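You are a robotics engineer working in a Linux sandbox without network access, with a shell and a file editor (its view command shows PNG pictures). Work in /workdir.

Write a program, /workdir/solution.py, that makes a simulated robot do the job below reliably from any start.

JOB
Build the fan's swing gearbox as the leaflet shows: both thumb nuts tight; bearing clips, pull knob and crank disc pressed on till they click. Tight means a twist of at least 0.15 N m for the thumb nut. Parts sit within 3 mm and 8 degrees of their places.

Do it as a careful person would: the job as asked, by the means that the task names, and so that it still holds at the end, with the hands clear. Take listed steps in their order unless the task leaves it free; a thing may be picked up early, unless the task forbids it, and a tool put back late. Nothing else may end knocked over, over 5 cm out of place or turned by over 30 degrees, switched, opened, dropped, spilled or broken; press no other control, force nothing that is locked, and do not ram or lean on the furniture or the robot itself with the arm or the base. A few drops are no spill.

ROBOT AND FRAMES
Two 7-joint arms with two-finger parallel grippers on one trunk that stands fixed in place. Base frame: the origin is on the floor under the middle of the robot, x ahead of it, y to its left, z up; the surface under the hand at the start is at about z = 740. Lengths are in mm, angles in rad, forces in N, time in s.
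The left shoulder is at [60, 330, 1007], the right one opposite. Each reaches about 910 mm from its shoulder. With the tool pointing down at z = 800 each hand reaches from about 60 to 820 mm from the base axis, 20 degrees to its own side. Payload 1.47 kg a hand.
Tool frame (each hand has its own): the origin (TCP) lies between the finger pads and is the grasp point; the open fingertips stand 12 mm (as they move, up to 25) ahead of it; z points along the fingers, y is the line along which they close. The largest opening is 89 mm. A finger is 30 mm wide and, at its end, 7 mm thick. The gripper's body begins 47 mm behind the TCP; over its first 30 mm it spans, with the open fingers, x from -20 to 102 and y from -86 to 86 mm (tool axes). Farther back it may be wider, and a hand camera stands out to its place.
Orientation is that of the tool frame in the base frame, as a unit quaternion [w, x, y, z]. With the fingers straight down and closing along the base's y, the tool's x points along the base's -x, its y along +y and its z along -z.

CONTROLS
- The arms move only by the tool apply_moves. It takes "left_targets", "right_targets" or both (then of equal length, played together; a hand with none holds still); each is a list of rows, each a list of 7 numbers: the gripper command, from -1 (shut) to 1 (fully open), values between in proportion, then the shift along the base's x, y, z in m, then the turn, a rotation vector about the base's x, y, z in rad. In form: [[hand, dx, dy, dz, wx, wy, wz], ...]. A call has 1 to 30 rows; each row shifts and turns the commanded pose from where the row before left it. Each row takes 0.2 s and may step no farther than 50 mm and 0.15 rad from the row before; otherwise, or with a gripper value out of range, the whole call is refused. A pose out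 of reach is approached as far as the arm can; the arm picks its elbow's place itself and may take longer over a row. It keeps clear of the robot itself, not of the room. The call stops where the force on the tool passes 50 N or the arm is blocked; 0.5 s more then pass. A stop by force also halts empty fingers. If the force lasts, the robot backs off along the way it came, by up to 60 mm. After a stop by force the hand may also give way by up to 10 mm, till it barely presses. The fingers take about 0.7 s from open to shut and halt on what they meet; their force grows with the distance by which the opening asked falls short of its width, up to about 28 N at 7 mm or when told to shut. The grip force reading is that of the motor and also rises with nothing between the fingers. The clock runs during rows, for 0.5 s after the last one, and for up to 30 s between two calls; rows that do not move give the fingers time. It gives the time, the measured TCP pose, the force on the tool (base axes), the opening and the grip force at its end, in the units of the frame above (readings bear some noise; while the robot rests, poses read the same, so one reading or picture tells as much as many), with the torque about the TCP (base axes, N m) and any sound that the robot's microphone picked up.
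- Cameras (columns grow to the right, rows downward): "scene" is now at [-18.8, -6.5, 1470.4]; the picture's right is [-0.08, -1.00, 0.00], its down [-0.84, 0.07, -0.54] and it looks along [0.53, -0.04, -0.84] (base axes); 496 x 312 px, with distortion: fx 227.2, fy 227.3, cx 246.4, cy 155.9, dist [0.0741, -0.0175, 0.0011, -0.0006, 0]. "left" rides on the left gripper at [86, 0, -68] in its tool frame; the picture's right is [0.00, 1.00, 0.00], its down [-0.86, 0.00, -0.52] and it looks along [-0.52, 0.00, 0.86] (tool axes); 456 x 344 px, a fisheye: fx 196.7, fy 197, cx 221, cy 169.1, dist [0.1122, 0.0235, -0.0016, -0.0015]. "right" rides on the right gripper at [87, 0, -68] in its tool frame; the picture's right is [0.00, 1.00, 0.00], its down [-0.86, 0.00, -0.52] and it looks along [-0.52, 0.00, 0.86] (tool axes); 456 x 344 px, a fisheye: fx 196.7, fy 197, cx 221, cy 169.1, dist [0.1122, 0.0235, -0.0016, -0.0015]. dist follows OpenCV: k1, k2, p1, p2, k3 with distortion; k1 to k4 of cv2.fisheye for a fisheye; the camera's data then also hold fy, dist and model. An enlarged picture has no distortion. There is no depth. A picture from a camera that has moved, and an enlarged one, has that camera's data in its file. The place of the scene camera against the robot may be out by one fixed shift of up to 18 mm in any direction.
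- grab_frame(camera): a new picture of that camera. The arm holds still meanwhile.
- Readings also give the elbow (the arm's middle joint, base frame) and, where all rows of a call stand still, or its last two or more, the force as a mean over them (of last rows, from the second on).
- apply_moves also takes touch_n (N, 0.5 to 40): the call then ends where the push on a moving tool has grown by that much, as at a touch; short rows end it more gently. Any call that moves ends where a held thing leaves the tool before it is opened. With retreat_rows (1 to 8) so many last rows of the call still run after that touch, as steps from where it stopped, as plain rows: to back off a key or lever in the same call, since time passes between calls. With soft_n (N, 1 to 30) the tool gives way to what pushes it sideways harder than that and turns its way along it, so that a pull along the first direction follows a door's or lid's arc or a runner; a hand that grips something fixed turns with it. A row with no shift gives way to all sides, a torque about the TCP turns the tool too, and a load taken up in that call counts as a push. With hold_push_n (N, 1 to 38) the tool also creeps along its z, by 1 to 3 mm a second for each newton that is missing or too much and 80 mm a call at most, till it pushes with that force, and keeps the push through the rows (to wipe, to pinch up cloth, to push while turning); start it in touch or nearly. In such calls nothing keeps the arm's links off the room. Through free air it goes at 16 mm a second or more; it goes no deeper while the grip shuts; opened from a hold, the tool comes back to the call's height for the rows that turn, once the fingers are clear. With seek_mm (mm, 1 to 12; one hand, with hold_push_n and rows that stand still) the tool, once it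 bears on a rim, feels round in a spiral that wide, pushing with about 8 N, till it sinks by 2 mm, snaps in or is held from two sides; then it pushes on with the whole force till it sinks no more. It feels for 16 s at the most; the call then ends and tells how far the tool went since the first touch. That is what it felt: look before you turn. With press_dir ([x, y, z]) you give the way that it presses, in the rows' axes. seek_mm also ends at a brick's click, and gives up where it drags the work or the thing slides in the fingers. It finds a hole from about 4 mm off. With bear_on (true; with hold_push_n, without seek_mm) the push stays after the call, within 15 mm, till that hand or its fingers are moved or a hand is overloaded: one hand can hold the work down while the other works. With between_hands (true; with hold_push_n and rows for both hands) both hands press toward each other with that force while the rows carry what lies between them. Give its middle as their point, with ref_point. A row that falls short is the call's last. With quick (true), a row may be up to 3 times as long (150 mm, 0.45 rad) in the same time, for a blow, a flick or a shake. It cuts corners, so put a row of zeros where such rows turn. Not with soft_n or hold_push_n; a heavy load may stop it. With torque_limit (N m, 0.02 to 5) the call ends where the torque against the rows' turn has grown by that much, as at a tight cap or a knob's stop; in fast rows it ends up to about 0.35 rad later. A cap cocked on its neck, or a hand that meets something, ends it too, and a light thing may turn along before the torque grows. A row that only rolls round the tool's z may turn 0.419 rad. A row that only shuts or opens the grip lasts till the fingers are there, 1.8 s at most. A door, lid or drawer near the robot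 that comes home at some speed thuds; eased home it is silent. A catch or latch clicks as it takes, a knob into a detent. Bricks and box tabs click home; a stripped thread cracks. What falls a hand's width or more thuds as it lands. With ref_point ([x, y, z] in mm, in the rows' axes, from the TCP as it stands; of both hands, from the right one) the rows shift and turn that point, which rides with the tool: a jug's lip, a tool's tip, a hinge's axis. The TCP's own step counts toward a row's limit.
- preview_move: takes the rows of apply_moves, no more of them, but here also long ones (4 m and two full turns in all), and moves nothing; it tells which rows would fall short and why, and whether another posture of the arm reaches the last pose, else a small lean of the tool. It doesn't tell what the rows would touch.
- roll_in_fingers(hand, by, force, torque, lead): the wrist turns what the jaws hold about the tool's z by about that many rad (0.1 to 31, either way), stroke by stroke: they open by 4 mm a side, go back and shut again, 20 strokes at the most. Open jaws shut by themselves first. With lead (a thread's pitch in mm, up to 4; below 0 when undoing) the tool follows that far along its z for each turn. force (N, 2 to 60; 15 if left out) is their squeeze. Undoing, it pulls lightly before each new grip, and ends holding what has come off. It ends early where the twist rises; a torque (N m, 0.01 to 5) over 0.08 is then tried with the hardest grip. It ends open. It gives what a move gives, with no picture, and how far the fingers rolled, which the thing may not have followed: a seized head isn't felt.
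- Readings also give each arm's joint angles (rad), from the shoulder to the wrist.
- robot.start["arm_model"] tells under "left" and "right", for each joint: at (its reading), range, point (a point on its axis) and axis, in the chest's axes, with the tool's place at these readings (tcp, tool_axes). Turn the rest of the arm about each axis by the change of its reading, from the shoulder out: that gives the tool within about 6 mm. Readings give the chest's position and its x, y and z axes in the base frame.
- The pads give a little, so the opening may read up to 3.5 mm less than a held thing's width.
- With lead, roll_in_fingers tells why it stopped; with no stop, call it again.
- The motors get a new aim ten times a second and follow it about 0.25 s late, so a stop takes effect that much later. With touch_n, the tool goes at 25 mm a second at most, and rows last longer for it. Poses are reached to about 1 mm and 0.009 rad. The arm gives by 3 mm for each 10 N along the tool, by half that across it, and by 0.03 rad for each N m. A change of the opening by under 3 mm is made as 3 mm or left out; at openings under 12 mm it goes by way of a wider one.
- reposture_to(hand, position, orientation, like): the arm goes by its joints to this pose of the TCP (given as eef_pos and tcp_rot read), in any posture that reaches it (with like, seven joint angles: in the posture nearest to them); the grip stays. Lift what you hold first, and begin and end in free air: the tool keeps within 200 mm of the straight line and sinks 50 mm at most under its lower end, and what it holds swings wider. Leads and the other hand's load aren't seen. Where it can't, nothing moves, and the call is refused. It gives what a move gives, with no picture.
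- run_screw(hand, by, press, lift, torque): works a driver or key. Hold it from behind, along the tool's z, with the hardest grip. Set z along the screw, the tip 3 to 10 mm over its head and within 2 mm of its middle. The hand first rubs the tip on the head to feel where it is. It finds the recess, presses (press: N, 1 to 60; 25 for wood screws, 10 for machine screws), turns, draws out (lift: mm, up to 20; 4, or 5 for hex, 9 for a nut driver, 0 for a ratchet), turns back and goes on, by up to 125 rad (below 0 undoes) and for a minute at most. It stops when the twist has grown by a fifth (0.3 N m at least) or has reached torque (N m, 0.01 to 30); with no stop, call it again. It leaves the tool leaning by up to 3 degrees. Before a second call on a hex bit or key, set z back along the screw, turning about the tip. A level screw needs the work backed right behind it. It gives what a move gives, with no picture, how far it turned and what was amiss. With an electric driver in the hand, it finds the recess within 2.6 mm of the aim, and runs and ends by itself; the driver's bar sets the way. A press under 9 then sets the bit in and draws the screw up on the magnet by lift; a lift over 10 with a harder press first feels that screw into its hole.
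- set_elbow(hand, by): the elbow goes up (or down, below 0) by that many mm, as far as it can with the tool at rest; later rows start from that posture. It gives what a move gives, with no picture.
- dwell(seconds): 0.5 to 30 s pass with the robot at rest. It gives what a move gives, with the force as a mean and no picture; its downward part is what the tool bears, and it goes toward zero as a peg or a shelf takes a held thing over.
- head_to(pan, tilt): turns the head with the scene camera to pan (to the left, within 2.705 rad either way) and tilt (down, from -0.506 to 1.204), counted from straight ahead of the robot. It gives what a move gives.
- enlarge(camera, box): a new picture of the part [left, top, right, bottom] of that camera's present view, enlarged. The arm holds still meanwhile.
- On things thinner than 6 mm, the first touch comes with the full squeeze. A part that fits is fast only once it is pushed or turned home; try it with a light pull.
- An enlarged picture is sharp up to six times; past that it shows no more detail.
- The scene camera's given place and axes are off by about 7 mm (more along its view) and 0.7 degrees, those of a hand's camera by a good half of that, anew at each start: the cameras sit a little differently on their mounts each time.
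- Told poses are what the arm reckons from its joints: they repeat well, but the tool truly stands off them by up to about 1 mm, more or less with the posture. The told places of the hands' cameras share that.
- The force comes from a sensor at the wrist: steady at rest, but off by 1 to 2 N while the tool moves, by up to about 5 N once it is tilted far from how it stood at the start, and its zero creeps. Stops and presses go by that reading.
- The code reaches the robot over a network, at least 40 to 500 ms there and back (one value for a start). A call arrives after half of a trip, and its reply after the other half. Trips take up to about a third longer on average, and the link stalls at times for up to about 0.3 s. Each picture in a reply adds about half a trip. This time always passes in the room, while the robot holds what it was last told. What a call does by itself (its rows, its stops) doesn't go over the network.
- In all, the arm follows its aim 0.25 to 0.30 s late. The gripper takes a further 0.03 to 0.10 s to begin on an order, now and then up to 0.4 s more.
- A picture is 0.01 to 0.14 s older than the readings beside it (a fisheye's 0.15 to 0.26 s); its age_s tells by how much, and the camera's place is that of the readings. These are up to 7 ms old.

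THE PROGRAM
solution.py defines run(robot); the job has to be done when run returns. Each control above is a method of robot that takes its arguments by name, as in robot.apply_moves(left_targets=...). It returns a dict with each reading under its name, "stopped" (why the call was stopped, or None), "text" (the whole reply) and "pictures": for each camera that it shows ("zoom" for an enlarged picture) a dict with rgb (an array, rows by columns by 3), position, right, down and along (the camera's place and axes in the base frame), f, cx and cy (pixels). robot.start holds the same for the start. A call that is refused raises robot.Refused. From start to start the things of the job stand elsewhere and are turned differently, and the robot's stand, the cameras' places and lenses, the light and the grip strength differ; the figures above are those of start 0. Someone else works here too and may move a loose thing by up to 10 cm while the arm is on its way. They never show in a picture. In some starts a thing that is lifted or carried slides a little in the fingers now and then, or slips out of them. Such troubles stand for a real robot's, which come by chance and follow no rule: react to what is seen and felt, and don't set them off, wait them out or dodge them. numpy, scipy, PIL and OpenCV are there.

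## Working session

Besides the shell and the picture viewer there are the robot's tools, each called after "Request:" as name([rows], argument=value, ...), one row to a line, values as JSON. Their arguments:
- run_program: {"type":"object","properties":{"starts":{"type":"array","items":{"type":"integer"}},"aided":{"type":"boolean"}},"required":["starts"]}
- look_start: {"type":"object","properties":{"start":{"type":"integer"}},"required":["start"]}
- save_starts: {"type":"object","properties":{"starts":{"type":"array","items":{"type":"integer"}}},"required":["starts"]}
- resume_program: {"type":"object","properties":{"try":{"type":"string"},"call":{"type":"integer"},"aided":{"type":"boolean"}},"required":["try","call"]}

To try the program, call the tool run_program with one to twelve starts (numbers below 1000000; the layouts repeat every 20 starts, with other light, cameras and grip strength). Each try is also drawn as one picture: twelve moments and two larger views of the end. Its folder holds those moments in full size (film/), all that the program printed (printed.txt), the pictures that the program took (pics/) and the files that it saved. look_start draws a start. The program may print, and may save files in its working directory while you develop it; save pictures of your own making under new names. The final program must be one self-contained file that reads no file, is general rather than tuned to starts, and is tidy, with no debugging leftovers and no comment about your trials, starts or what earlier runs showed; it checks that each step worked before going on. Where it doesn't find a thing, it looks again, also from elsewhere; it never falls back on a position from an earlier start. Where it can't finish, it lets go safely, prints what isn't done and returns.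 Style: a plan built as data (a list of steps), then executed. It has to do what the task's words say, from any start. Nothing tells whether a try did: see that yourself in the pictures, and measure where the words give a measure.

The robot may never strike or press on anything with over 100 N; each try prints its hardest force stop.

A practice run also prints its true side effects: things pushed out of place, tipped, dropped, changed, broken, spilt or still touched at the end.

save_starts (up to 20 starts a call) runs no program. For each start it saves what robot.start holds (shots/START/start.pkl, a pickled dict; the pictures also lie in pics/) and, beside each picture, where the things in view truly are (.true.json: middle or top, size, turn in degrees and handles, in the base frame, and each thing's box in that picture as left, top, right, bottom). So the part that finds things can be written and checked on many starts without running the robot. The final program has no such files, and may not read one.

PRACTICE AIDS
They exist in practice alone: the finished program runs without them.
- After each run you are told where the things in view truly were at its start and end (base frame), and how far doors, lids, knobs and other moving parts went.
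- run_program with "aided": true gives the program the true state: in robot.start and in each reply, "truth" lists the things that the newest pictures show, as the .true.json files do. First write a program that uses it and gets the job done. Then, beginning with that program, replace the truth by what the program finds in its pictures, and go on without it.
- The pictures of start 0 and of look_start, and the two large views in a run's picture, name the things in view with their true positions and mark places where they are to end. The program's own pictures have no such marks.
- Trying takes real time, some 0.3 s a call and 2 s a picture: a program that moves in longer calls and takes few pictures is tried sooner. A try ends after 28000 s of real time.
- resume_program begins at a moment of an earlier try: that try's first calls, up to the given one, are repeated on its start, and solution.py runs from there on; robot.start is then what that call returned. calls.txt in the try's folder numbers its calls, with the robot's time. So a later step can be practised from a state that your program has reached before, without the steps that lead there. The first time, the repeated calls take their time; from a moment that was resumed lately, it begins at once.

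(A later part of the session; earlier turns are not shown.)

```bash
cd /workdir && cat src/j_fit.py src/y_plan.py src/z_run.py
```

```text
# ---------------------------------------------------------------- fitting the parts

@dataclass(eq=False)
class Seat:
    """Where a part belongs in the case's frame.

    Counted up from there, the part meets its counterpart at mouth, is surely in it below catch, and stays at proud
    until it is pressed or screwed home; the fingers may have to let go of it drop above that. It goes in from play
    off, along the case and across it (0: from anywhere); on a firm counterpart it may be rubbed round rub times as
    far. It counts as seated within the tolerance and the skew.
    """
    kind: Kind
    place: tuple
    mouth: float
    catch: float
    proud: float = 0.0
    drop: float = 0.0
    yaw: float = 0.0
    play: tuple = (1.6, 1.6)
    rub: float = 0.0
    tolerance: float = 2.5
    skew: float = 7 * DEG

    def pose(self, height):
        return shift(np.array(self.place) + Z * height) @ turn(Z * self.yaw)


class Fitter(Scout):
    """Carries out the steps of the job."""

    def __init__(self, robot):
        super().__init__(robot)
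        self.failed_picks = []
        self.early_touches = 0
        self.unchecked = None

    def fit(self, seat):
        """Puts a part in its seat, by way of a free spot on the board if it has to be turned over first."""
        bench = self.bench
        for _ in range(6):
            if self.hand.load:
                self.insert(seat)
            if self.unchecked is seat:
                self.measure(seat)
            if seat in bench.fitted:
                return
            thing = self.find(seat.kind)
            if self.sits(thing, seat):
                bench.forget(thing)
                bench.record(seat, thing)
                return
            grasp = choose_grasp(bench, self.hands, thing, self.seat_goals(seat), self.failed_picks)
            detour = Grasp()
            if grasp.cost > 7:
                detour = choose_grasp(bench, self.hands, thing, resting_goals(bench, seat.kind, thing.middle),
                                      self.failed_picks, grasp.cost - 4 * bool(grasp.hand))
            if detour.hand:
                self.pick(thing, detour)
                self.set_down()
            elif grasp.hand:
                self.pick(thing, grasp)
            else:
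                bench.forget(thing)
                self.last_place = thing.middle
                raise Setback(f"there is no way to grip the {seat.kind.name}")
        raise Setback(f"the {seat.kind.name} does not come to lie so that it can be fitted")

    def seated(self, seat, height=0.0):
        """A seat's part as it would be at a height over its place."""
        return Thing(seat.kind, self.bench.gearbox.pose @ seat.pose(height))

    def seat_goals(self, seat):
        poses = seat.kind.equivalents(self.seated(seat, seat.proud + seat.drop).pose)
        return poses, np.zeros(len(poses))

    def sits(self, thing, seat):
        """Whether a part is in a seat, pressed or screwed home or not."""
        home = self.seated(seat)
        miss, slack = thing.middle - home.middle, seat.tolerance + 0.7
        return (norm(miss[:2]) < seat.tolerance and -slack < miss[2] < seat.proud + slack
                and seat.kind.misfit(thing.pose, home.pose) < seat.skew)

    def pick(self, thing, grasp):
        hand = grasp.hand
        self.use(hand)
        hand.open_to(grasp.opening)
        thing.pose = grasp.part
        tool = thing.pose @ grasp.hold
        self.failed_picks.append(tool)
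        self.spot(thing, thing.middle, tool)
        way_out = unit(Z - tool[:3, 1] * tool[2, 1])
        tips = carry(tool, finger_shape(grasp.opening).points)[:, 2].min()
        over = shift(way_out * (thing.points[:, 2].max() + 4 - tips))
        self.lower_to(over @ thing.pose @ grasp.hold)
        self.glance(thing)
        self.bench.forget(thing)
        tool = thing.pose @ grasp.hold
        if hand.feel_to(tool):
            if gap_between(hand.pose, tool) > 2:
                raise Setback(f"the fingers met something on their way to the {thing.kind.name}")
            hand.follow([shift(Z * 1.2) @ hand.aim])
        hand.open_to(max(grasp.width - 7, 0))
        if not -3.5 < hand.opening - grasp.width < 1.5:
            hand.open_to(grasp.opening)
            raise Setback(f"the fingers did not shut on the {thing.kind.name}")
        hand.load = Thing(thing.kind, inverse(grasp.hold))
        hand.load = hand.load.moved(shift((carry(inverse(hand.pose), thing.middle) - hand.load.middle) * [1, 0, 1]))
        hand.follow(line(hand.aim, shift(way_out * 15) @ hand.aim, 4))
        self.rise()
        self.check_load()
        self.failed_picks.pop()

    def lower_to(self, tool):
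        """Goes over a pose and comes down to it by feel."""
        self.travel(self.raised(tool))
        if gap_between(self.hand.aim, tool) > 0.1 and self.hand.feel_to(tool, stride=5):
            raise Setback("something is in the way of the hand")

    def check_load(self):
        """Measures how the part lies in the fingers, where it may have slid."""
        hand = self.hand
        held = hand.load.moved(hand.pose)
        view = hand.look(held.middle, 2 * held.kind.shape.reach + 25, self.bench.near(held.middle, 45))
        seen = in_fingers(held, view, hand.pose @ shift(Z * (tip_reach(hand.opening) - 5)))
        hand.load = seen.moved(inverse(hand.pose))

    def release(self):
        hand = self.hand
        self.last_place = hand.load.moved(hand.pose).middle
        hand.load = None
        hand.open_to(hand.opening + RELEASE_GAP)
        hand.follow(line(hand.aim, shift(Z * 10) @ hand.aim, 5))
        self.rise()

    def set_down(self):
        """Puts the held part on a free spot of the board, upright if it can, and looks how it has come to lie.

        A part that touches down too early time and again is taken to have slid in the fingers.
        """
        hand, kind = self.hand, self.hand.load.kind
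        goal = choose_goal(self.bench, hand, resting_goals(self.bench, kind, hand.pose[:3, 3]))
        self.last_place = goal[:3, 3]
        self.lower_to(shift(Z * 25) @ goal @ inverse(hand.load.pose))
        self.check_load()
        hand.feel_to(shift(-Z * 3) @ goal @ inverse(hand.load.pose), touch=2, stride=2)
        if hand.load.moved(hand.pose).lowest > BOARD_Z + 5.5 + 9 * self.early_touches:
            self.early_touches += 1
            raise Setback(f"something lies where the {kind.name} was to be put down")
        self.early_touches = 0
        self.release()
        self.inspect(self.last_place, kind)

    def insert(self, seat):
        """Brings the held part over its seat and lowers it by feel, trying round about if it meets the rim."""
        hand, gearbox = self.hand, self.bench.gearbox
        goal = choose_goal(self.bench, hand, self.seat_goals(seat))
        home = shift(-Z * (seat.proud + seat.drop)) @ inverse(gearbox.pose) @ goal

        def tool(height):
            return gearbox.pose @ shift(Z * height) @ home @ inverse(hand.load.pose)

        def height():
            return hand.pose[2, 3] - tool(0)[2, 3]
        self.spot(gearbox, carry(gearbox.pose, seat.place), tool(0))
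        self.travel(self.raised(tool(seat.mouth + 5)))
        self.check_load()
        self.lower_to(tool(seat.mouth + 5))
        self.glance(gearbox, strictness=1.7)
        self.check_load()
        lowest = seat.proud + seat.drop
        nudges = np.unique(grid((4, 4, 0), 1) * [*seat.play, 0], axis=0) @ gearbox.pose[:3, :3].T
        for nudge in map(shift, sorted(nudges, key=lambda way: norm(way) + 0.3 * abs(way @ hand.pose[:3, 1]))[:13]):
            clear = shift(Z * max(seat.mouth + 3.5 - height(), 0)) @ hand.aim
            hand.follow([clear] + line(clear, nudge @ tool(seat.mouth + 2.5), 5) + [nudge @ tool(seat.mouth + 2.5)])
            hand.feel_to(nudge @ tool(lowest - 2.5), stride=2.5)
            if seat.rub and height() > max(seat.mouth - 3, seat.catch):
                self.rub(seat)
                hand.feel_to(shift(Z * (lowest - 2.5 - height())) @ hand.aim, stride=2.5)
            for twist, centring in ((0, 0), (0.05, 0.5), (-0.1, 1), (0.075, 0)):
                if lowest + 1.5 < height() < seat.mouth - 2.2:
                    axis = carry(hand.aim, hand.load.middle)
                    aside = (0.15 * hand.force + centring * (tool(0) - hand.aim)[:3, 3]) * [1, 1, 0]
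                    eased = with_point_at(turn(Z * twist * (seat.kind.round_about is Z)), axis, axis + aside) @ hand.aim
                    hand.follow([shift(Z) @ eased] * 2)
                    hand.feel_to(shift(Z * (lowest - 1.5 - height())) @ eased, touch=5, stride=2.5)
            if height() < seat.catch:
                self.bench.record(seat, self.seated(seat, seat.proud))
                self.unchecked = seat
                return self.release()
        raise Setback(f"the {seat.kind.name} does not go into its seat")

    def rub(self, seat):
        """Moves the load round on the rim that it has met, bearing down lightly."""
        hand = self.hand
        angles = np.linspace(0.3, 4 * np.pi, 44)
        ways = np.c_[np.cos(angles), np.sin(angles), 0 * angles] * ramp(angles, -2, 7)[:, None] * [*seat.play, 0]
        ways = seat.rub * ways @ self.bench.gearbox.pose[:3, :3].T
        pressed = shift(-Z * 1.5) @ hand.aim
        hand.follow([pressed] + [shift(way) @ pressed for way in ways] + [pressed])

    def measure(self, seat):
        """Looks whether a part is in its seat, and records how it sits there."""
        bench = self.bench
        self.unchecked = seat
        self.last_place = self.seated(seat).middle
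        views = self.views_of(self.last_place, 190 if seat.kind is COVER else 110, (150, 180), ([50, 120],))
        guesses = []
        for part in (None, self.seated(seat)):
            bench.record(seat, part)
            guesses.append(track(bench.gearbox, views, 6, (1, 1, 0.1, 0, 0, 0.03)))
        gearbox = max(guesses, key=lambda guess: evidence(guess, views)[0])
        if not borne_out(gearbox, views, 0.75):
            raise Setback("the gearbox is not where it was")
        bench.gearbox.pose = gearbox.pose
        bench.record(seat, None)
        self.unchecked = None
        for view in views:
            view.screens.append(bench.gearbox)
        fits = [refine(self.seated(seat, height), views, [0.5, 0.5, 1, 0.03, 0.03, 0.05], 2)
                for height in np.arange(0, seat.proud + 1, 2)]
        seen = turned_to_pin(max(fits, key=lambda fit: evidence(fit, views)[0]), views)
        edges, colour, _ = evidence(seen, views)
        coloured = seat.kind.colour not in ("grey", "white", "black")
        if not self.sits(seen, seat) or edges < 0.3 or (coloured and colour < 0.3):
            raise Setback(f"the {seat.kind.name} is not in its seat")
        bench.record(seat, seen)

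    def height_in(self, seat):
        """How far a fitted part was last seen to be over its final place."""
        return self.bench.fitted[seat].pose[2, 3] - seat.place[2]

    def reach_over(self, seat, tips, opening):
        """Brings the fingertips, pointing down, to a height over a seat."""
        bench, balls = self.bench, hand_balls(opening)
        hold = shift(Z * (tips + tip_reach(opening))) @ attitude(0)
        targets = bench.gearbox.pose @ seat.pose(0) @ SPINS, np.zeros(len(SPINS))
        rated = []
        for hand in self.hands:
            change = np.array([hand is not self.hand], float)
            rated.append((*rate_holds(bench, hand, targets, hold[None], change, balls, COST_LIMIT, 0), hand))
        cost, poses, hand = min(rated, key=lambda choice: choice[0][0])
        if cost[0] > COST_LIMIT:
            raise Setback(f"no hand gets at the {seat.kind.name}")
        local = inverse(bench.gearbox.pose) @ poses[0] @ hold
        self.use(hand)
        hand.open_to(opening)
        self.spot(bench.gearbox, carry(bench.gearbox.pose, seat.place), bench.gearbox.pose @ local)
        self.travel(self.raised(bench.gearbox.pose @ local))
        self.glance(bench.gearbox)
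        self.lower_to(bench.gearbox.pose @ local)

    def clicked(self):
        return any("snap" in sound for sound in self.sounds)

    def press(self, seat, face, opening=0.0):
        """Presses a part home with the fingertips on its face, harder and harder till it clicks."""
        self.fit(seat)
        if not self.clicked():
            self.reach_over(seat, face + seat.proud + 4, opening)
            hand = self.hand
            at_rest = hand.force
            if hand.feel_to(shift(-Z * 8) @ hand.aim, stride=2):
                touching = hand.aim
                for wanted in (10, 17, 24, 30, 36, 40, 42, 42):
                    hand.follow([shift((hand.force - at_rest - Z * wanted) * [0.15, 0.15, 0.3]) @ hand.aim] * 3)
                    if self.clicked() or hand.pose[2, 3] < touching[2, 3] - 5:
                        break
                hand.follow(line(hand.aim, touching, 6) + [shift(Z * 4) @ touching])
            self.rise()
        if not self.clicked():
            self.bench.record(seat, None)
            raise Setback(f"the {seat.kind.name} did not click")
        self.bench.record(seat, self.seated(seat))
        self.sounds.clear()

    def screw_down(self, seat):
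        """Spins a nut down its stud, to a little short of the cover."""
        self.fit(seat)
        height = self.height_in(seat)
        if height > 2.7:
            self.reach_over(seat, height + 3, 31)
            for _ in range(2):
                if self.hand.spin(np.pi * min(height - 0.8, 5.6) / NUT_PITCH, NUT_PITCH):
                    break
            self.rise()
            self.measure(seat)
        if self.height_in(seat) > 2.7:
            raise Setback(f"the {seat.kind.name} is not down yet")

    def tighten(self, seat):
        """Turns a nut on, slowly lest the case turn along, till it bears more than the twist that counts as tight."""
        self.screw_down(seat)
        self.reach_over(seat, 4, 31)
        tight_strokes = 0
        for _ in range(12):
            twist = self.hand.wring(WELL_TIGHT)
            tight_strokes += twist > TIGHT
            if twist > WELL_TIGHT or tight_strokes == 3:
                break
        self.rise()
        self.measure(seat)
        if not tight_strokes:
            raise Setback(f"the {seat.kind.name} is not tight yet")

    def recover(self):
        """After a setback: gets the hand free, looks at what has changed, and puts down a badly held part."""
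        hand, gearbox = self.hand, self.bench.gearbox
        before = gearbox.pose
        if hand.slipped:
            self.last_place, hand.slipped = carry(hand.pose, hand.slipped.middle), None
        self.rise()
        if self.last_place is not None:
            self.review(self.last_place)
        if gap_between(before, gearbox.pose) < 3:
            self.bench.record(self.unchecked, None)
            self.unchecked = None
            if hand.load:
                self.set_down()

    def stand_clear(self):
        """Puts down whatever is still held, and parks the working hand."""
        for _ in range(3):
            with self.trying("stand clear"):
                if self.hand.load:
                    self.rise()
                    self.set_down()
                return self.travel(self.hand.parking)


# ---------------------------------------------------------------- the job

WORM_SEAT = Seat(WORM, (WORM_X, 0, 13.6), mouth=8.2, catch=6.9, drop=5.5, rub=1.2)
CLIP_SEATS = [Seat(CLIP, (WORM_X, y, 14.25), mouth=4.5, catch=2.9, proud=1, yaw=90 * DEG,
                   play=(0.5, 0), rub=4, tolerance=1.4) for y in (BEARING_Y, -BEARING_Y)]
AXLE_SEATS = [Seat(kind, (x, 0, 2), mouth=7.7, catch=2.2, rub=1.2)
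              for kind, x in ((BRASS_AXLE, IDLER_X), (STEEL_AXLE, CLUTCH_X), (STEEL_AXLE, CRANK_X))]
WHEEL_SEAT = Seat(WHEEL, (CLUTCH_X, 0, 9.67), mouth=46.3, catch=40, drop=4)
DOUBLE_GEAR_SEAT = Seat(DOUBLE_GEAR, (IDLER_X, 0, 9.67), mouth=26.3, catch=20)
SPACER_SEAT = Seat(SPACER, (CRANK_X, 0, 9.67), mouth=46.3, catch=40)
RED_GEAR_SEAT = Seat(RED_GEAR, (CRANK_X, 0, 26.5), mouth=29.5, catch=23)
SLEEVE_SEAT = Seat(SLEEVE, (CLUTCH_X, 0, 26.67), mouth=29.3, catch=23)
COVER_SEAT = Seat(COVER, (0, 0, 14), mouth=19.3, catch=13, rub=2.3)
NUT_SEATS = [Seat(NUT, (x, 0, 40.7), mouth=12.3, catch=9.4, proud=6.5, rub=1.2) for x in (-STUD_X, STUD_X)]
KNOB_SEAT = Seat(KNOB, (CLUTCH_X, 0, 41), mouth=15, catch=9, proud=1, rub=1.2)
CRANK_SEAT = Seat(CRANK, (CRANK_X, 0, 41), mouth=15, catch=9, proud=1, rub=1.2, skew=4.5 * DEG)


@dataclass
class Step:
    words: str
    action: callable
    arguments: tuple


PLAN = [
    Step("lay the worm in its bearings", Fitter.fit, (WORM_SEAT,)),
    Step("put on the first bearing clip", Fitter.fit, (CLIP_SEATS[0],)),
    Step("press the first bearing clip home", Fitter.press, (CLIP_SEATS[0], 11.8)),
    Step("put on the second bearing clip", Fitter.fit, (CLIP_SEATS[1],)),
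    Step("press the second bearing clip home", Fitter.press, (CLIP_SEATS[1], 11.8)),
    Step("put in the brass axle", Fitter.fit, (AXLE_SEATS[0],)),
    Step("put in the first steel axle", Fitter.fit, (AXLE_SEATS[1],)),
    Step("put in the second steel axle", Fitter.fit, (AXLE_SEATS[2],)),
    Step("put on the worm wheel", Fitter.fit, (WHEEL_SEAT,)),
    Step("put on the double gear", Fitter.fit, (DOUBLE_GEAR_SEAT,)),
    Step("put on the spacer", Fitter.fit, (SPACER_SEAT,)),
    Step("put on the red gear", Fitter.fit, (RED_GEAR_SEAT,)),
    Step("put on the clutch sleeve", Fitter.fit, (SLEEVE_SEAT,)),
    Step("put on the cover", Fitter.fit, (COVER_SEAT,)),
    Step("put on the first thumb nut", Fitter.fit, (NUT_SEATS[0],)),
    Step("tighten the first thumb nut", Fitter.tighten, (NUT_SEATS[0],)),
    Step("put on the second thumb nut", Fitter.fit, (NUT_SEATS[1],)),
    Step("tighten the second thumb nut", Fitter.tighten, (NUT_SEATS[1],)),
    Step("put on the pull knob", Fitter.fit, (KNOB_SEAT,)),
    Step("press the pull knob home", Fitter.press, (KNOB_SEAT, 28.9)),
    Step("put on the crank disc", Fitter.fit, (CRANK_SEAT,)),
    Step("press the crank disc home", Fitter.press, (CRANK_SEAT, 9.8, 13)),
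]


def carry_out(fitter, step, attempts=8):
    for attempt in range(attempts):
        if attempt:
            with fitter.trying("make a fresh start"):
                fitter.recover()
        with fitter.trying(step.words):
            return step.action(fitter, *step.arguments)
    raise CannotFinish(f"{attempts} attempts to {step.words} failed")


def run(robot):
    fitter = Fitter(robot)
    to_do = list(PLAN)
    try:
        fitter.get_ready()
        while to_do:
            carry_out(fitter, to_do[0])
            to_do.pop(0)
    except Exception as trouble:
        print(f"Stopped: {trouble}. Not done: {'; '.join(step.words for step in to_do)}.")
    if fitter.bench:
        fitter.stand_clear()
```

```bash
cd /workdir && cat src/h_plan.py src/g_bench.py; cat dev/t_insp.py; cat dev/extra.py; cat dev/harness.py
```

```text
# ---------------------------------------------------------------- choosing grips

COST_LIMIT = 22.0
RELEASE_GAP = 5.0


@dataclass
class Grasp:
    """A way to pick a part up: the part's pose as it is taken to be, and the tool's pose in the part's frame."""
    cost: float = COST_LIMIT
    hand: Hand = None
    part: np.ndarray = None
    hold: np.ndarray = None
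    width: float = 0.0
    opening: float = 0.0


@lru_cache(maxsize=None)
def pad_holds(width, zs, half_x, pitch):
    """Tool poses, pitched about the closing line, whose pads bear on a patch of a part, and how poorly they do."""
    patch = np.array(list(itertools.product(np.linspace(-half_x, half_x, 9), [0], np.linspace(*zs, 15))))
    tool = shift(patch.mean(0)) @ attitude(0, pitch)
    tips = grid((12, 0, 14), 1) * [1.5, 0, 1]
    x, _, z = np.moveaxis(carry(inverse(tool), patch) - tips[:, None], -1, 0)
    inside = 4.9 - corner_distance(np.abs(x) - 10.9, z + 4.9)
    weights = ramp(inside, 0, 1.5) + 1e-9
    weights /= weights.sum(1, keepdims=True)
    length = np.sqrt(12 * np.abs(weights @ np.square(patch).sum(1) - np.square(weights @ patch).sum(1)))
    depth = inside.max(1)
    firm = (depth > 1.5) & (length > 2.2)
    holds = np.array([tool @ shift(tip - Z * tip_reach(width)) for tip in tips[firm]])
    return holds, 5 / length[firm] + 4 / depth[firm] + np.square(tips[firm] / [20, 1, 30]).sum(1)


@lru_cache(maxsize=None)
def working_balls(width, opening):
    """The room that the hand needs to shut from an opening to a width."""
    shut, wide = hand_balls(width), hand_balls(opening)
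    return np.r_[shut[shut[:, 3] == 0], wide + np.outer(wide[:, 3] > 0, [0, 0, 0, 3])]


def leaning_cost(tools):
    tilt, roll = tilt_of(tools) / DEG, np.arcsin(np.minimum(np.abs(tools[..., 2, 1]), 1)) / DEG
    return np.where((tilt > -33) & (tilt < 62) & (roll < 35), (tilt / 45) ** 2 + (roll / 12) ** 2, np.inf)


def rate_holds(bench, hand, targets, holds, costs, balls, limit, slack, without=None):
    """For each hold, its cost with the part at the best of the targets, and that target's pose.

    targets is a pair of poses and their own costs.
    Holds that cost over the limit, or slack more than the best, get inf.
    """
    poses, rough = targets[0], targets[1] + leaning_cost(targets[0] @ holds[0])
    best, chosen = np.full(len(holds), np.inf), np.zeros(len(holds), int)
    for index in np.argsort(rough):
        bar = np.minimum(best, min(limit, best.min() + slack)) - 0.05
        if (costs + rough[index] >= bar).all():
            break
        total = costs + rough[index] + 0.6 * hand.strain(poses[index] @ holds[costs.argmin()])
        hopeful = np.flatnonzero(total < bar)
        gaps = bench.clearance(balls, poses[index] @ holds[hopeful], without)
        total = total[hopeful] + 2 / np.maximum(gaps, 1e-3) - 0.5
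        better = (total < bar[hopeful]) & (gaps > 0.3)
        best[hopeful[better]], chosen[hopeful[better]] = total[better], index
    return best, poses[chosen]


def choose_grasp(bench, hands, thing, goals, failed, limit=COST_LIMIT):
    """The best way to pick a thing up so that it can be put at one of the goals; failed lists tool poses to shun."""
    starts = thing.kind.equivalents(thing.pose)
    families = []
    for grip, pitch in itertools.product(thing.kind.grips, np.arange(-180, 180, 7.5) * DEG):
        holds, costs = pad_holds(grip.width, grip.zs, grip.half_x, pitch)
        hold = grip.frame @ holds[costs.argmin()]
        shunned = np.array([sum(2.5 * (gap_between(tool, other) < 20) for other in failed) for tool in starts @ hold])
        bound = costs.min() + leaning_cost(starts @ hold).min() + (goals[1] + leaning_cost(goals[0] @ hold)).min()
        families += [(bound + extra, grip, grip.width + gap, holds, costs + extra, shunned)
                     for gap, extra in ((14, 0), (7, 1))]
    best = Grasp(limit)
    for bound, grip, opening, holds, costs, shunned in sorted(families, key=lambda family: family[0]):
        holds = grip.frame @ holds
        for hand in hands if bound < best.cost - 0.6 else ():
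            picked, parts = rate_holds(bench, hand, (starts, shunned), holds, costs,
                                       working_balls(grip.width, opening), best.cost, 5, thing)
            placed, _ = rate_holds(bench, hand, goals, holds, picked,
                                   working_balls(grip.width, grip.width + RELEASE_GAP), best.cost, 0, thing)
            index = placed.argmin()
            if placed[index] < best.cost:
                best = Grasp(placed[index], hand, parts[index], holds[index], grip.width, opening)
    return best


def choose_goal(bench, hand, goals):
    """The goal that a hand gets its load to most easily; it may have to let go a little above it."""
    balls = working_balls(round(hand.opening), round(hand.opening) + RELEASE_GAP)
    for lift in (0, 1.5, 3, 6, 10):
        cost, poses = rate_holds(bench, hand, (shift(Z * lift) @ goals[0], goals[1]),
                                 inverse(hand.load.pose)[None], np.zeros(1), balls, COST_LIMIT, 0)
        if cost[0] < COST_LIMIT:
            return shift(-Z * lift) @ poses[0]
    raise Setback(f"the {hand.load.kind.name} cannot be put there as it is held")


def resting_goals(bench, kind, place):
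    """Poses on free spots of the board from which a part settles upright or, at a cost, on its side or head."""
    poses, costs = [], []
    for spot, up in itertools.product(bench.free_spots(place, kind.shape.reach + 60), kind.ups):
        thing = Thing(kind, turn(Y * np.pi) if up[2] < 0 else swing(up, Z)).set_at(0 * X)
        feet = thing.points[thing.points[:, 2] < 0.3]
        tipping = [(np.cross(Z, way), np.arctan2((feet @ way).max(), thing.middle[2])) for way in (X, -X, Y, -Y)]
        unsteady = max(angle for _, angle in tipping) < 15 * DEG
        leans = [(0, thing)] + [(2 * share, thing.turned(turn(axis * angle * share)).set_at(0 * X))
                                for axis, angle in tipping if angle > 15 * DEG for share in (0.25, 0.5)]
        for there in shift(spot) @ SPINS:
            onward = 15 * unsteady if up is Z else 8 - 4 * up[2] + min(3, strain_to_right(kind, there @ thing.pose))
            poses += [there @ leaning.pose for _, leaning in leans]
            costs += [onward + cost for cost, _ in leans]
    ends = kind.symmetries if kind.round_about is not Z else kind.symmetries[::1 + kind.same_inverted]
    return np.concatenate([np.array(poses) @ end for end in ends]), np.tile(costs, len(ends))


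def strain_to_right(kind, pose):
    """How hard it is for either arm to take a lying part so that it can stand it up."""
    tools = [pose @ same @ grip.frame @ attitude(0, 67 * DEG)
             for same in kind.symmetries for grip in kind.grips if grip.frame[2, 2] > 0.9]
    return min([posture(side, tool)[0] for tool in tools if leaning_cost(tool) < 1 for side in MIRROR], default=np.inf)


# ---------------------------------------------------------------- what is known of the table

class Bench:
    """Where everything was last seen. The fitted parts are kept by seat, in the case's frame."""

    def __init__(self, board, leaflet, case):
        self.board = board
        self.leaflet = leaflet
        self.gearbox = case
        self.fitted = {}
        self.loose = []

    @property
    def fixtures(self):
        return Thing(FIXTURES, self.board.pose)

    def standing(self, without=None):
        """The things on the board."""
        return [thing for thing in [self.fixtures, self.gearbox] + self.loose if thing is not without]

    def near(self, place, radius, without=None):
        return [thing for thing in self.standing(without) if thing.distance(place[None], radius)[0] < radius]

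    def forget(self, thing):
        self.loose = [other for other in self.loose if other is not thing]

    def has_room(self, thing):
        """Whether a part can be where it seems to be, with all else that is known."""
        off_board = (np.abs(carry(inverse(self.board.pose), thing.middle)[:2]) > BOARD_HALF + 9).any()
        if thing.lowest < TABLE_Z - 3 or (off_board and thing.lowest > TABLE_Z + 4):
            return False
        core = carry(thing.pose, thing.kind.shape.core)
        if self.gearbox.hides(core[::17], thing.middle + 500 * Z).mean() > 0.6:
            return False
        return all((other.distance(core, 0) < 0).mean() < 0.4 for other in self.standing(thing) + [self.board])

    def tallest(self):
        return max(BOARD_Z + 56, self.gearbox.points[:, 2].max())

    def on_table(self, points):
        """Which points lie where a loose part can: on the board, or on the table round it."""
        x, y, _ = np.moveaxis(carry(inverse(self.board.pose), points), -1, 0)
        behind, along, _ = np.moveaxis(carry(inverse(self.leaflet.pose), points), -1, 0)
        return (x > -202) & (x < 300) & (y > -407) & (y < 475) & ((behind < -8) | (np.abs(along) > 225))

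    def slopes(self, place):
        """The turns by which a part at a place may be tipped because it lies across the board's edge."""
        local = carry(inverse(self.board.pose), place)
        outward = [self.board.pose[:3, k] * np.sign(local[k])
                   for k in (0, 1) if abs(abs(local[k]) - BOARD_HALF[k]) < 25]
        return [turn(np.cross(Z, out) * angle * DEG) for out in outward for angle in (16, 25, 35, 46)]

    def record(self, seat, part):
        """Notes the part that sits in a seat, or None, and so what the gearbox looks like."""
        self.fitted.pop(seat, None)
        if part:
            self.fitted[seat] = part.moved(inverse(self.gearbox.pose))
        solids = list(CASE.shape.solids)
        for thing in self.fitted.values():
            for solid in map(copy.copy, thing.kind.shape.solids):
                solid.pose = thing.pose @ solid.pose
                solids.append(solid)
        self.gearbox.kind = replace(CASE, name="gearbox", shape=Shape(*solids))

    def clearance(self, balls, poses, without=None, limit=4.0):
        """For each pose of a set of balls, how far they stay from everything, counted up to the limit."""
        poses = np.reshape(poses, (-1, 4, 4))
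        least = np.full(len(poses), float(limit))
        points = balls[balls[:, 3] == 0]
        for group in (points[::11], balls[balls[:, 3] > 0], points):
            free = least > 0
            if not len(group) or not free.any():
                continue
            centres = group[:, :3] @ np.swapaxes(poses[free, :3, :3], 1, 2) + poses[free, None, :3, 3]
            far = limit + group[:, 3].max()
            heights = centres[..., 2] - TABLE_Z
            berth = np.interp(heights, (0, 250, 300), (7, 37, 20))
            gaps = np.minimum(heights, self.leaflet.distance(centres, far + 37) - berth)
            low = centres[..., 2] - group[:, 3] < self.tallest() + limit
            if low.any():
                lows = centres[low]
                middle, radius = (lows.min(0) + lows.max(0)) / 2, norm(np.ptp(lows, axis=0)) / 2 + far
                things = [self.board] + self.near(middle, radius, without)
                gaps[low] = np.min([gaps[low]] + [thing.distance(lows, far) for thing in things], 0)
            least[free] = np.minimum(least[free], (gaps - group[:, 3]).min(-1))
        return least

    def free_spots(self, place, room):
        """Three places on the board with about so much room round them, and not far from a place."""
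        spots = carry(self.board.pose, grid((120, 340, 0), 20))
        gaps = np.min([thing.distance(spots + Z * 3, room) for thing in self.standing()], 0)
        border = (BOARD_HALF - np.abs(carry(inverse(self.board.pose), spots)[:, :2])).min(1)
        chosen = []
        for spot in spots[np.argsort(norm(spots - place) / 12 - np.minimum(gaps, border))]:
            if all(norm(spot - other) > 100 for other in chosen):
                chosen.append(spot)
        return chosen[:3]


def on_board(pose):
    """A pose set level, at the height of the board's top."""
    return shift([*pose[:2, 3], BOARD_Z]) @ turn(Z * heading(pose[:3, 0]))


def overview(robot):
    """The board, the leaflet and the case as the scene camera shows them."""
    camera = Camera(robot, "scene")
    for pan, tilt in ((0, 0.9), (0, 1.15), (0.35, 0.8), (-0.35, 0.8)):
        robot.head_to(pan=pan, tilt=tilt)
        pose = camera_pose(robot.grab_frame(camera="scene")["pictures"]["scene"])
        view = camera.look(pose, carry(pose, Z * 900), 1500)
        blue = cv2.morphologyEx((view.map(likeness, "blue") > 0.3).astype(np.uint8), cv2.MORPH_OPEN, np.ones((3, 3)))
        patches = cv2.findContours(blue, cv2.RETR_EXTERNAL, cv2.CHAIN_APPROX_SIMPLE)[0]
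        if not patches:
            continue
        rim = view.on_level(max(patches, key=cv2.contourArea)[:, 0], BOARD_Z)
        middle = np.r_[cv2.minAreaRect(rim[:, :2].astype(np.float32))[0], BOARD_Z]
        camera.balance(view)
        view = camera.look(pose, middle + [90, 0, 60], 950)
        board = loose_fit(Thing(BOARD, shift(middle)), view, np.arange(-15, 16, 3) * DEG, 40, 5.0)
        leaflet = leaflet_behind(board, view)
        if evidence(board, [view])[0] < 0.3 or evidence(leaflet, [view])[0] < 0.6:
            continue
        for y in (0, -200, 200):
            case = Thing(CASE, board.pose @ shift(Y * y))
            view = camera.look(pose, case.middle, 400)
            case = level_fit(case, view, np.arange(0, 360, 5) * DEG, 130, 2.0)
            if borne_out(case, [view]):
                level = on_board(board.pose) @ inverse(board.pose)
                return Bench(board.moved(level), leaflet.moved(level), case.moved(level))
    raise CannotFinish("the board, the leaflet and the gear case are not all in sight")


def leaflet_behind(board, view):
    """The best fit of the leaflet standing on the table behind the board."""
    feet = grid((70, 140, 0), 70) + [250, 0, TABLE_Z - BOARD_Z]
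    fits = [level_fit(Thing(LEAFLET, board.pose @ shift(foot)), view, np.arange(-24, 25, 2) * DEG, 40, 5.0)
            for foot in feet]
    return max(fits, key=lambda fit: merit(fit, [view]))


def level_fit(thing, view, yaws, radius, grain):
    """A thing found in a view after a slide and a turn on the surface that it stands on."""
    for _ in range(2):
        offsets = grid((radius, radius, 0), grain / 2) @ thing.pose[:3, :3].T
        thing = search(thing.kind, [view], [thing.pose @ turn(Z * yaw) for yaw in yaws], offsets, grain)[0][1]
        radius = 5 * grain
    return refine(thing, [view], [5, 5, 0, 0, 0, 0.1], 2 * grain, thing.pose)


def loose_fit(thing, view, yaws, radius, grain):
    """A thing as it appears to a camera whose place is known only roughly."""
    ray = unit(thing.middle - view.eye)
    depths = np.linspace(-0.8, 0.8, 11) * radius
    for coarseness in (2.5, 1):
        poses = [shift(ray * depth) @ thing.pose @ turn(Z * yaw) for depth in depths for yaw in yaws]
        offsets = grid((radius, radius, 0), coarseness * grain / 2) @ view.pose[:3, :3].T
        ranked = search(thing.kind, [view], poses, offsets, coarseness * grain)
        thing, radius, yaws, depths = ranked[0][1], 4 * grain, np.array([-1, 0, 1]) * DEG, depths[2:-2]
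    spread = [5 * grain] * 3 + [0.02] * 3
    fits = [refine(start, [view], spread, 3 * grain) for _, start in ranked[:5]]
    return refine(max(fits, key=lambda fit: merit(fit, [view])), [view], spread, grain)


def hand_eye(views, cases):
    """The camera's correction and the case's pose that explain how the case appeared, and the misfit in pixels."""
    points = CASE.shape.points[::25]
    guess = on_board(cases[0].pose)
    spread = np.r_[[5] * 3, [0.01] * 3, 50, 50, 0.3, 0.002, 0.002, 0.5, [0.2] * 3 * len(views)]

    def unpack(values):
        rows = (values * spread).reshape(-1, 3)
        return shift(rows[0]) @ turn(rows[1]), guess @ shift(rows[2]) @ turn(rows[3]), rows[4:]

    def misses(values):
        correction, case, slips = unpack(values)
        found = [values]
        for view, seen, slip in zip(views, cases, slips):
            appears = view.pose @ inverse(view.pose @ correction) @ shift(slip) @ case
            found.append((view.project(carry(appears, points)) - view.project(carry(seen.pose, points))).ravel())
        return np.concatenate(found)
    solution = least_squares(misses, 0 * spread)
    return *unpack(solution.x)[:2], solution.fun[len(spread):].std()


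def uprights(view, pixels, free):
    """For each pixel, how far a thin thing seems to stand there: a steel axle on end mirrors the board's blue."""
    plain = cv2.medianBlur(np.minimum(view.rgb, 255).astype(np.uint8), 31).astype(np.float32) + 1
    odd = ramp(norm(view.rgb - plain) / norm(plain), 0.05, 0.2) * likeness(plain, "blue") * free
    feet = view.on_level(pixels, BOARD_Z)
    body = np.mean([sample(odd, view.project(feet + Z * height)) for height in range(3, 54, 6)], 0)
    top = sample(cv2.blur(odd * (1 - view.map(likeness, "blue")), (3, 3)), view.project(feet + Z * 54))
    return 0.25 * body ** 4 * top


def sightings(bench, kind, views):
    """Places where the views show something like a part that no known thing explains, the likeliest first."""
    found = []
    for view in views:
        pixels = np.dstack(np.meshgrid(*map(np.arange, view.size)))
        scale = view.scale(view.on_level(view.size / 2, BOARD_Z))
        known = sum(view.silhouette(thing) for thing in bench.standing() + [bench.leaflet] + view.screens[:1])
        free = (cv2.dilate(known, np.ones((int(5 * scale),) * 2)) == 0) & bench.on_table(view.on_level(pixels, TABLE_Z))
        speck = np.ones((int(2.5 * scale),) * 2)
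        patches = cv2.morphologyEx(view.map(likeness, kind.colour) * free, cv2.MORPH_OPEN, speck)
        signs = [(cv2.GaussianBlur(patches, (0, 0), 0.5 * kind.shape.reach * scale), 0.25 * kind.shape.reach + 2)]
        if kind is STEEL_AXLE:
            signs.append((uprights(view, pixels, free), 0))
        for strengths, height in signs:
            peaks = (strengths >= cv2.dilate(strengths, np.ones((15, 15)))) & (strengths > 0.06)
            found += zip(strengths[peaks], view.on_level(pixels[peaks], BOARD_Z + height))
    places = [carry(bench.board.pose, hole) for hole in RACK_HOLES if kind in (STEEL_AXLE, BRASS_AXLE)]
    for _, place in sorted(found, key=lambda pair: -pair[0]):
        if all(norm(place - other) > kind.shape.reach for other in places):
            places.append(place)
    return places


"""t_insp.py run:view:kind ...  - locate as inspect does it"""
import sys; sys.path.insert(0,'/workdir/dev')
from lib import *
ims=[];lab=[]
for spec in sys.argv[1:]:
    run,i,kn=spec.split(':'); run=run.replace('s','_start'); i=int(i); L=nlog(run); B=bench_of_run(run,L)
    views=[NV(L[i-1]),NV(L[i])]; kind=[k for k in KINDS if kn in k.name][0]; e=L[i]
    g=[s for s in e['screens'] if s[0] in('gearbox','gear case')]
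    if g: B.gearbox=thing_of(e,*g[0])
    for v in views: v.disregard(B.gearbox)
    t=min([t for v in views for t in v.truth if kn in t['name']],key=lambda t:norm(t['centre']-e['P']),default=dict(centre=e['P'],tilt=-1))
    highest = B.tallest() if B.gearbox.distance(e['P'][None], 9)[0] < 8 else BOARD_Z + 6
    t0=time.time(); sc,f=locate(kind,views,e['P'],80 if kind is COVER else (e['size']-62)/2,highest,B.has_room,B.slopes(e["P"]))
    if f is None: print(spec,None); continue
    print(spec,'->',round(sc,1),t['centre'],t['tilt'],'err',(f.middle-t['centre']).round(1),'lean %.0f'%(kind.lean(f.pose)/DEG),np.array(evidence(f,views)),'OK' if borne_out(f,views) else 'ok.85' if borne_out(f,views,.85) else 'ok.81' if borne_out(f,views,.81) else 'no','%.0fs'%(time.time()-t0),flush=True)
    ims+=[draw(v,[f],None,280) for v in views]; lab+=[spec,'']
mont(ims,'/workdir/pics/m.png',6,lab)
def variant(robot): return int(re.findall(r'start(\d+)',os.getcwd())[-1])
ORDER=[WORM,CLIP,BRASS_AXLE,STEEL_AXLE,WHEEL,DOUBLE_GEAR,SPACER,RED_GEAR,SLEEVE,COVER,NUT,KNOB,CRANK]
DROP=[]
_ins=Fitter.insert
def insert(s,seat):
    if seat.kind in DROP:
        DROP.remove(seat.kind); hand=s.hand
        goal=choose_goal(s.bench,hand,s.seat_goals(seat)); a=RNG.uniform(0,6.28); r=RNG.uniform(4,26)
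        s.travel(s.raised(shift([r*np.cos(a),r*np.sin(a),0])@goal@inverse(hand.load.pose)))
        hand.slipped,hand.load=hand.load,None
        hand.open_to(hand.opening+12)
        raise Setback('TEST DROP')
    return _ins(s,seat)
Fitter.insert=insert
def setup(robot):
    global RNG
    n=variant(robot); say('VARIANT',n); RNG=np.random.default_rng(n)
    k=n-240
    DROP[:]=ORDER[k:]


# ================================================================ development logging
import pickle,time,traceback,builtins,sys
OUT=open('out.txt','w'); LOG=[]; TRUTH={}; T0=time.time(); CLOCK=[0,0]
np.set_printoptions(precision=2,suppress=True,linewidth=200)
def say(*a): builtins.print('%4.0f c%d v%d'%(CLOCK[0],CLOCK[1],len(LOG)-1),*[round(float(x),2) if isinstance(x,(float,np.floating)) else x for x in a],file=OUT,flush=True)
def print(*a):
    say('PRINT',*a)
    if str(a[0]).startswith('Stopped'): say(traceback.format_exc())
class Spy:
    def __init__(s,r): s._r=r; s.start=r.start; s.Refused=r.Refused; s.last=None
    def __getattr__(s,n):
        def f(**k):
            if n in ('set_elbow','reposture_to'):
                h=[h for h in CREW.hands if h.side==k['hand']][0]; say(n,h.side,'aim',pd(h.aim),'is',pd(h.pose),h.joints,'q7 %.2f'%posture(h.side,h.aim)[1])
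            if time.time()-T0>LIMIT: raise RuntimeError('dev time limit')
            r=getattr(s._r,n)(**k)
            if n in ('set_elbow','reposture_to'): say('   then',np.array(r[k['hand']+'_joint angles']),np.array(r[k['hand']+'_eef_pos'])-h.pose[:3,3])
            s.last=r; CLOCK[0]=r.get('time_s',CLOCK[0]); CLOCK[1]+=1
            for row in r['text'].splitlines():
                if row.startswith('heard'): say('HEARD',row)
            if r.get('stopped') and 'changed by as much' not in r['stopped']: say('STOPPED',n,r['stopped'][:150])
            if 'torque_limit' in k: say('TWIST',[(r[h+'_ft_torque'],r[h+'_ft_force'],r[h+'_opening'],r[h+'_gripper_force']) for h in ('left','right') if h+'_targets' in k],'before',CREW.hand.torque)
            if 'seek_mm' in k: say('SEEK',[x[:260] for x in r['text'].splitlines() if not x.startswith(('left','right','chest','head ','time'))][:3])
            if n=='roll_in_fingers': say('ROLL',k,[x for x in r['text'].splitlines() if not x.startswith(('left','right','chest','head ','time'))][:4],r[k['hand']+'_ft_torque'],r[k['hand']+'_eef_pos'],[x for x in r if 'roll' in x])
            return r
        return f
_look=Camera.look
def look(self,pose,point,size,screens=()):
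    v=_look(self,pose,point,size,screens); r=self.robot.last; p=dict(r['pictures']['zoom']); p['rgb']=cv2.imencode('.jpg',p['rgb'][...,::-1],[1,96,cv2.IMWRITE_JPEG_SAMPLING_FACTOR,cv2.IMWRITE_JPEG_SAMPLING_FACTOR_444])[1]
    f=sys._getframe(1); tag=[]
    while f and len(tag)<2:
        if f.f_code.co_name not in ('look','views_of','w','wide_view'): tag.append(f.f_code.co_name)
        f=f.f_back
    v.index=len(LOG); v.truth=r.get('truth') or []; h=[h for h in CREW.hands if h.side==self.name]
    LOG.append(dict(tag=tag[0],pic=p,hand=self.name,correction=self.correction,gains=self.gains,screens=[(t.kind.name,t.pose) for t in screens],truth=v.truth,P=np.array(point),size=size,fits=[],
        pose=h[0].pose if h else None,joints=h[0].joints if h else None,opening=h[0].opening if h else 0,load=(h[0].load.kind.name,h[0].load.pose) if h and h[0].load else None,fitted=[(t.kind.name,t.pose) for t in CREW.bench.fitted.values()] if CREW.bench else []))
    return v
Camera.look=look
def err(t,views):
    n='gear case' if t.kind.name=='gearbox' else t.kind.name; m=carry(t.pose,CASE.shape.middle) if n=='gear case' else t.middle
    T=[u for v in views for u in v.truth if n in u['name']]
    return np.round(min((m-u['centre'] for u in T),key=norm),1) if T else '?'
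def desc(t,views):
    for v in views: LOG[v.index]['fits'].append((t.kind.name,t.pose))
    return '%s at %s lean %.0f yaw %.1f err %s ev %s'%(t.kind.name,np.round(t.middle,1),t.kind.lean(t.pose)/DEG,heading(t.pose[:3,1])/DEG-90,err(t,views),np.array(evidence(t,views)))
def hook(owner,name,after):
    f=owner[name] if isinstance(owner,dict) else getattr(owner,name)
    def w(*a,**k):
        t=time.time(); r=f(*a,**k); after(r,time.time()-t,*a); return r
    if isinstance(owner,dict): owner[name]=w
    else: setattr(owner,name,w)
G=globals()
hook(G,'locate',lambda r,t,*a: r[1] and say('  locate',desc(r[1],a[1]),'merit %.1f'%r[0],'OK' if borne_out(r[1],a[1]) else 'no','%.1fs'%t))
hook(G,'track',lambda r,t,*a: say('  track',LOG[-1]['tag'],desc(r,a[1]),'moved',r.middle-a[0].middle))
hook(G,'level_fit',lambda r,t,*a: say('  level_fit',desc(r,[a[1]]),'%.1fs'%t))
hook(G,'loose_fit',lambda r,t,*a: say('  loose_fit',desc(r,[a[1]]),'%.1fs'%t))
hook(G,'hand_eye',lambda r,t,*a: say('hand_eye',r[0][:3,3],rotvec(r[0])*1e3,r[1][:3,3],r[2]))
hook(Scout,'survey',lambda r,t,s,*a: say('SURVEY missing',[k.name for k in s.missing()],'board',s.bench.board.pose[:3,3],heading(s.bench.board.pose[:3,0])/DEG,'leaflet',s.bench.leaflet.pose[:3,3],heading(s.bench.leaflet.pose[:3,0])/DEG,'%.0fs'%t))
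_init=Scout.__init__
def init(s,*a): 
    global CREW; CREW=s; _init(s,*a)
Scout.__init__=init
def pd(p): return '%s yaw %.0f tilt %.0f'%(np.round(p[:3,3],1),yaw_of(p)/DEG,tilt_of(p)/DEG)
def gd(g):
    if not g.hand: return 'none'
    return '%.2f %s w%.0f o%.0f pitch %.0f tip %s tool %s'%(g.cost,g.hand.side,g.width,g.opening,tilt_of(g.hold)/DEG,carry(g.hold,Z*tip_reach(g.width)).round(1),pd(g.part@g.hold))
def incase(h):
    if not CREW.bench: return ''
    p=inverse(CREW.bench.gearbox.pose)@h.pose@(h.load.pose if h.load else shift(Z*tip_reach(h.opening)))
    return ('part %s low %.1f'%(np.round(Thing(h.load.kind,p).middle,1),Thing(h.load.kind,p).lowest)) if h.load else 'tips %s'%np.round(p[:3,3],1)
def rel(a,b,frame): return '%s pitch %.1f'%(np.round((b.middle-a.middle)@frame[:3,:3],1),rotvec(b.pose@inverse(a.pose))@frame[:3,1]/DEG)
hook(G,'choose_grasp',lambda r,t,*a: say(' grasp',a[2].kind.name,gd(r),'%.1fs'%t))
hook(G,'choose_goal',lambda r,t,*a: say(' goal',pd(r@inverse(a[1].load.pose)),'lean %.0f'%(a[1].load.kind.lean(r)/DEG),'%.1fs'%t))
hook(Hand,'feel_to',lambda r,t,h,goal,*a: say('  feel','TOUCH' if r else 'free',incase(h),'miss',np.round(h.pose[:3,3]-goal[:3,3],1),'F',h.force))
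hook(Hand,'open_to',lambda r,t,h,o: abs(h.opening-o)>1 and say('  opening',h.opening,'asked',o,'N',h.robot.last.get(h.side+'_gripper_force')))
def _cl(seen,t,held,view,pads):
    LOG[view.index]['fits'].append((seen.kind.name,seen.pose))
    say('  load',rel(held,seen,pads),np.array(evidence(seen,[view])),'err',err(seen,[view]))
hook(G,'in_fingers',_cl)
_sits=Fitter.sits
def sits(s,thing,seat):
    r=_sits(s,thing,seat)
    if sys._getframe(1).f_code.co_name=='measure':
        v=sys._getframe(1).f_locals['views']; home=Thing(seat.kind,s.bench.gearbox.pose@seat.pose(0)); desc(thing,v)
        say(' MEASURE',seat.kind.name,r,'miss',np.round((thing.middle-home.middle)@s.bench.gearbox.pose[:3,:3],1),'ang %.1f'%(seat.kind.misfit(thing.pose,home.pose)/DEG),'ev',np.array(evidence(thing,v)),'err',err(thing,v))
    return r
Fitter.sits=sits
_co=carry_out
def carry_out(f,step): say('STEP',step.words,'real %.0f cpu %.0f'%(time.time()-T0,time.process_time())); _co(f,step)
_follow=Hand.follow
def follow(h,path,**k):
    r=_follow(h,path,**k)
    f=sys._getframe(1)
    if f.f_code.co_name=='wring': h.debug_felt=(f.f_locals['idle'],f.f_locals['felt'][3:])
    if not k and norm(h.force)>7: say('  force',h.force,incase(h))
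    return r
Hand.follow=follow
hook(Hand,'wring',lambda r,t,h,tw: say('  WRING',r,tw,h.joints[6],incase(h),h.debug_felt[0],np.array(h.debug_felt[1]),'after',h.torque,[x for x in h.robot.last if 'mean' in x]))
hook(Fitter,'rub',lambda r,t,s,seat: say('  RUBBED',incase(s.hand),s.hand.force))
import os,re
LIMIT=9000
say('cwd',os.getcwd())
def setup(robot): pass
_run=run
def run(robot):
    try: setup(robot); _run(Spy(robot))
    except Exception: say('CRASH',traceback.format_exc()); builtins.print('CRASH')
    finally:
        say('END real %.0f cpu %.0f'%(time.time()-T0,time.process_time())); pickle.dump(LOG,open('log.pkl','wb'))
```

```bash
cd /workdir && cp -r src bak/src_047b && cd dev && echo BEFORE && timeout 560 python3 t_insp.py 037s245:326:knob 037s250:237:knob 037s246:379:knob 037s246:343:knob 040s303:190:knob 036s227:219:knob 036s227:255:knob 036s227:257:knob "046s319:368:steel worm" 037s242:161:wheel 037s241:154:long
```

```text
BEFORE
037s245:326:knob None
037s250:237:knob None
037s246:379:knob -> 3.3 [597.0, 74.0, 803.0] 0 err [-0.3  0.1  0.1] lean 0 [  0.61   0.   299.23] no 10s
037s246:343:knob None
040s303:190:knob None
036s227:219:knob None
036s227:255:knob None
036s227:257:knob None
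046s319:368:steel worm -> 7.0 [624.0, -14.0, 763.0] 17 err [-0.5  0.7 -1. ] lean 13 [  0.59   0.58 293.  ] OK 5s
037s242:161:wheel -> 5.0 [526.0, -40.0, 769.0] 90 err [ 0.9 -0.5  0.8] lean 90 [  0.6    0.26 292.65] OK 7s
037s241:154:long -> 6.8 [536.0, 75.0, 777.0] 0 err [-11.1  -1.  -17.6] lean 77 [  0.79   0.35 196.07] OK 12s
```

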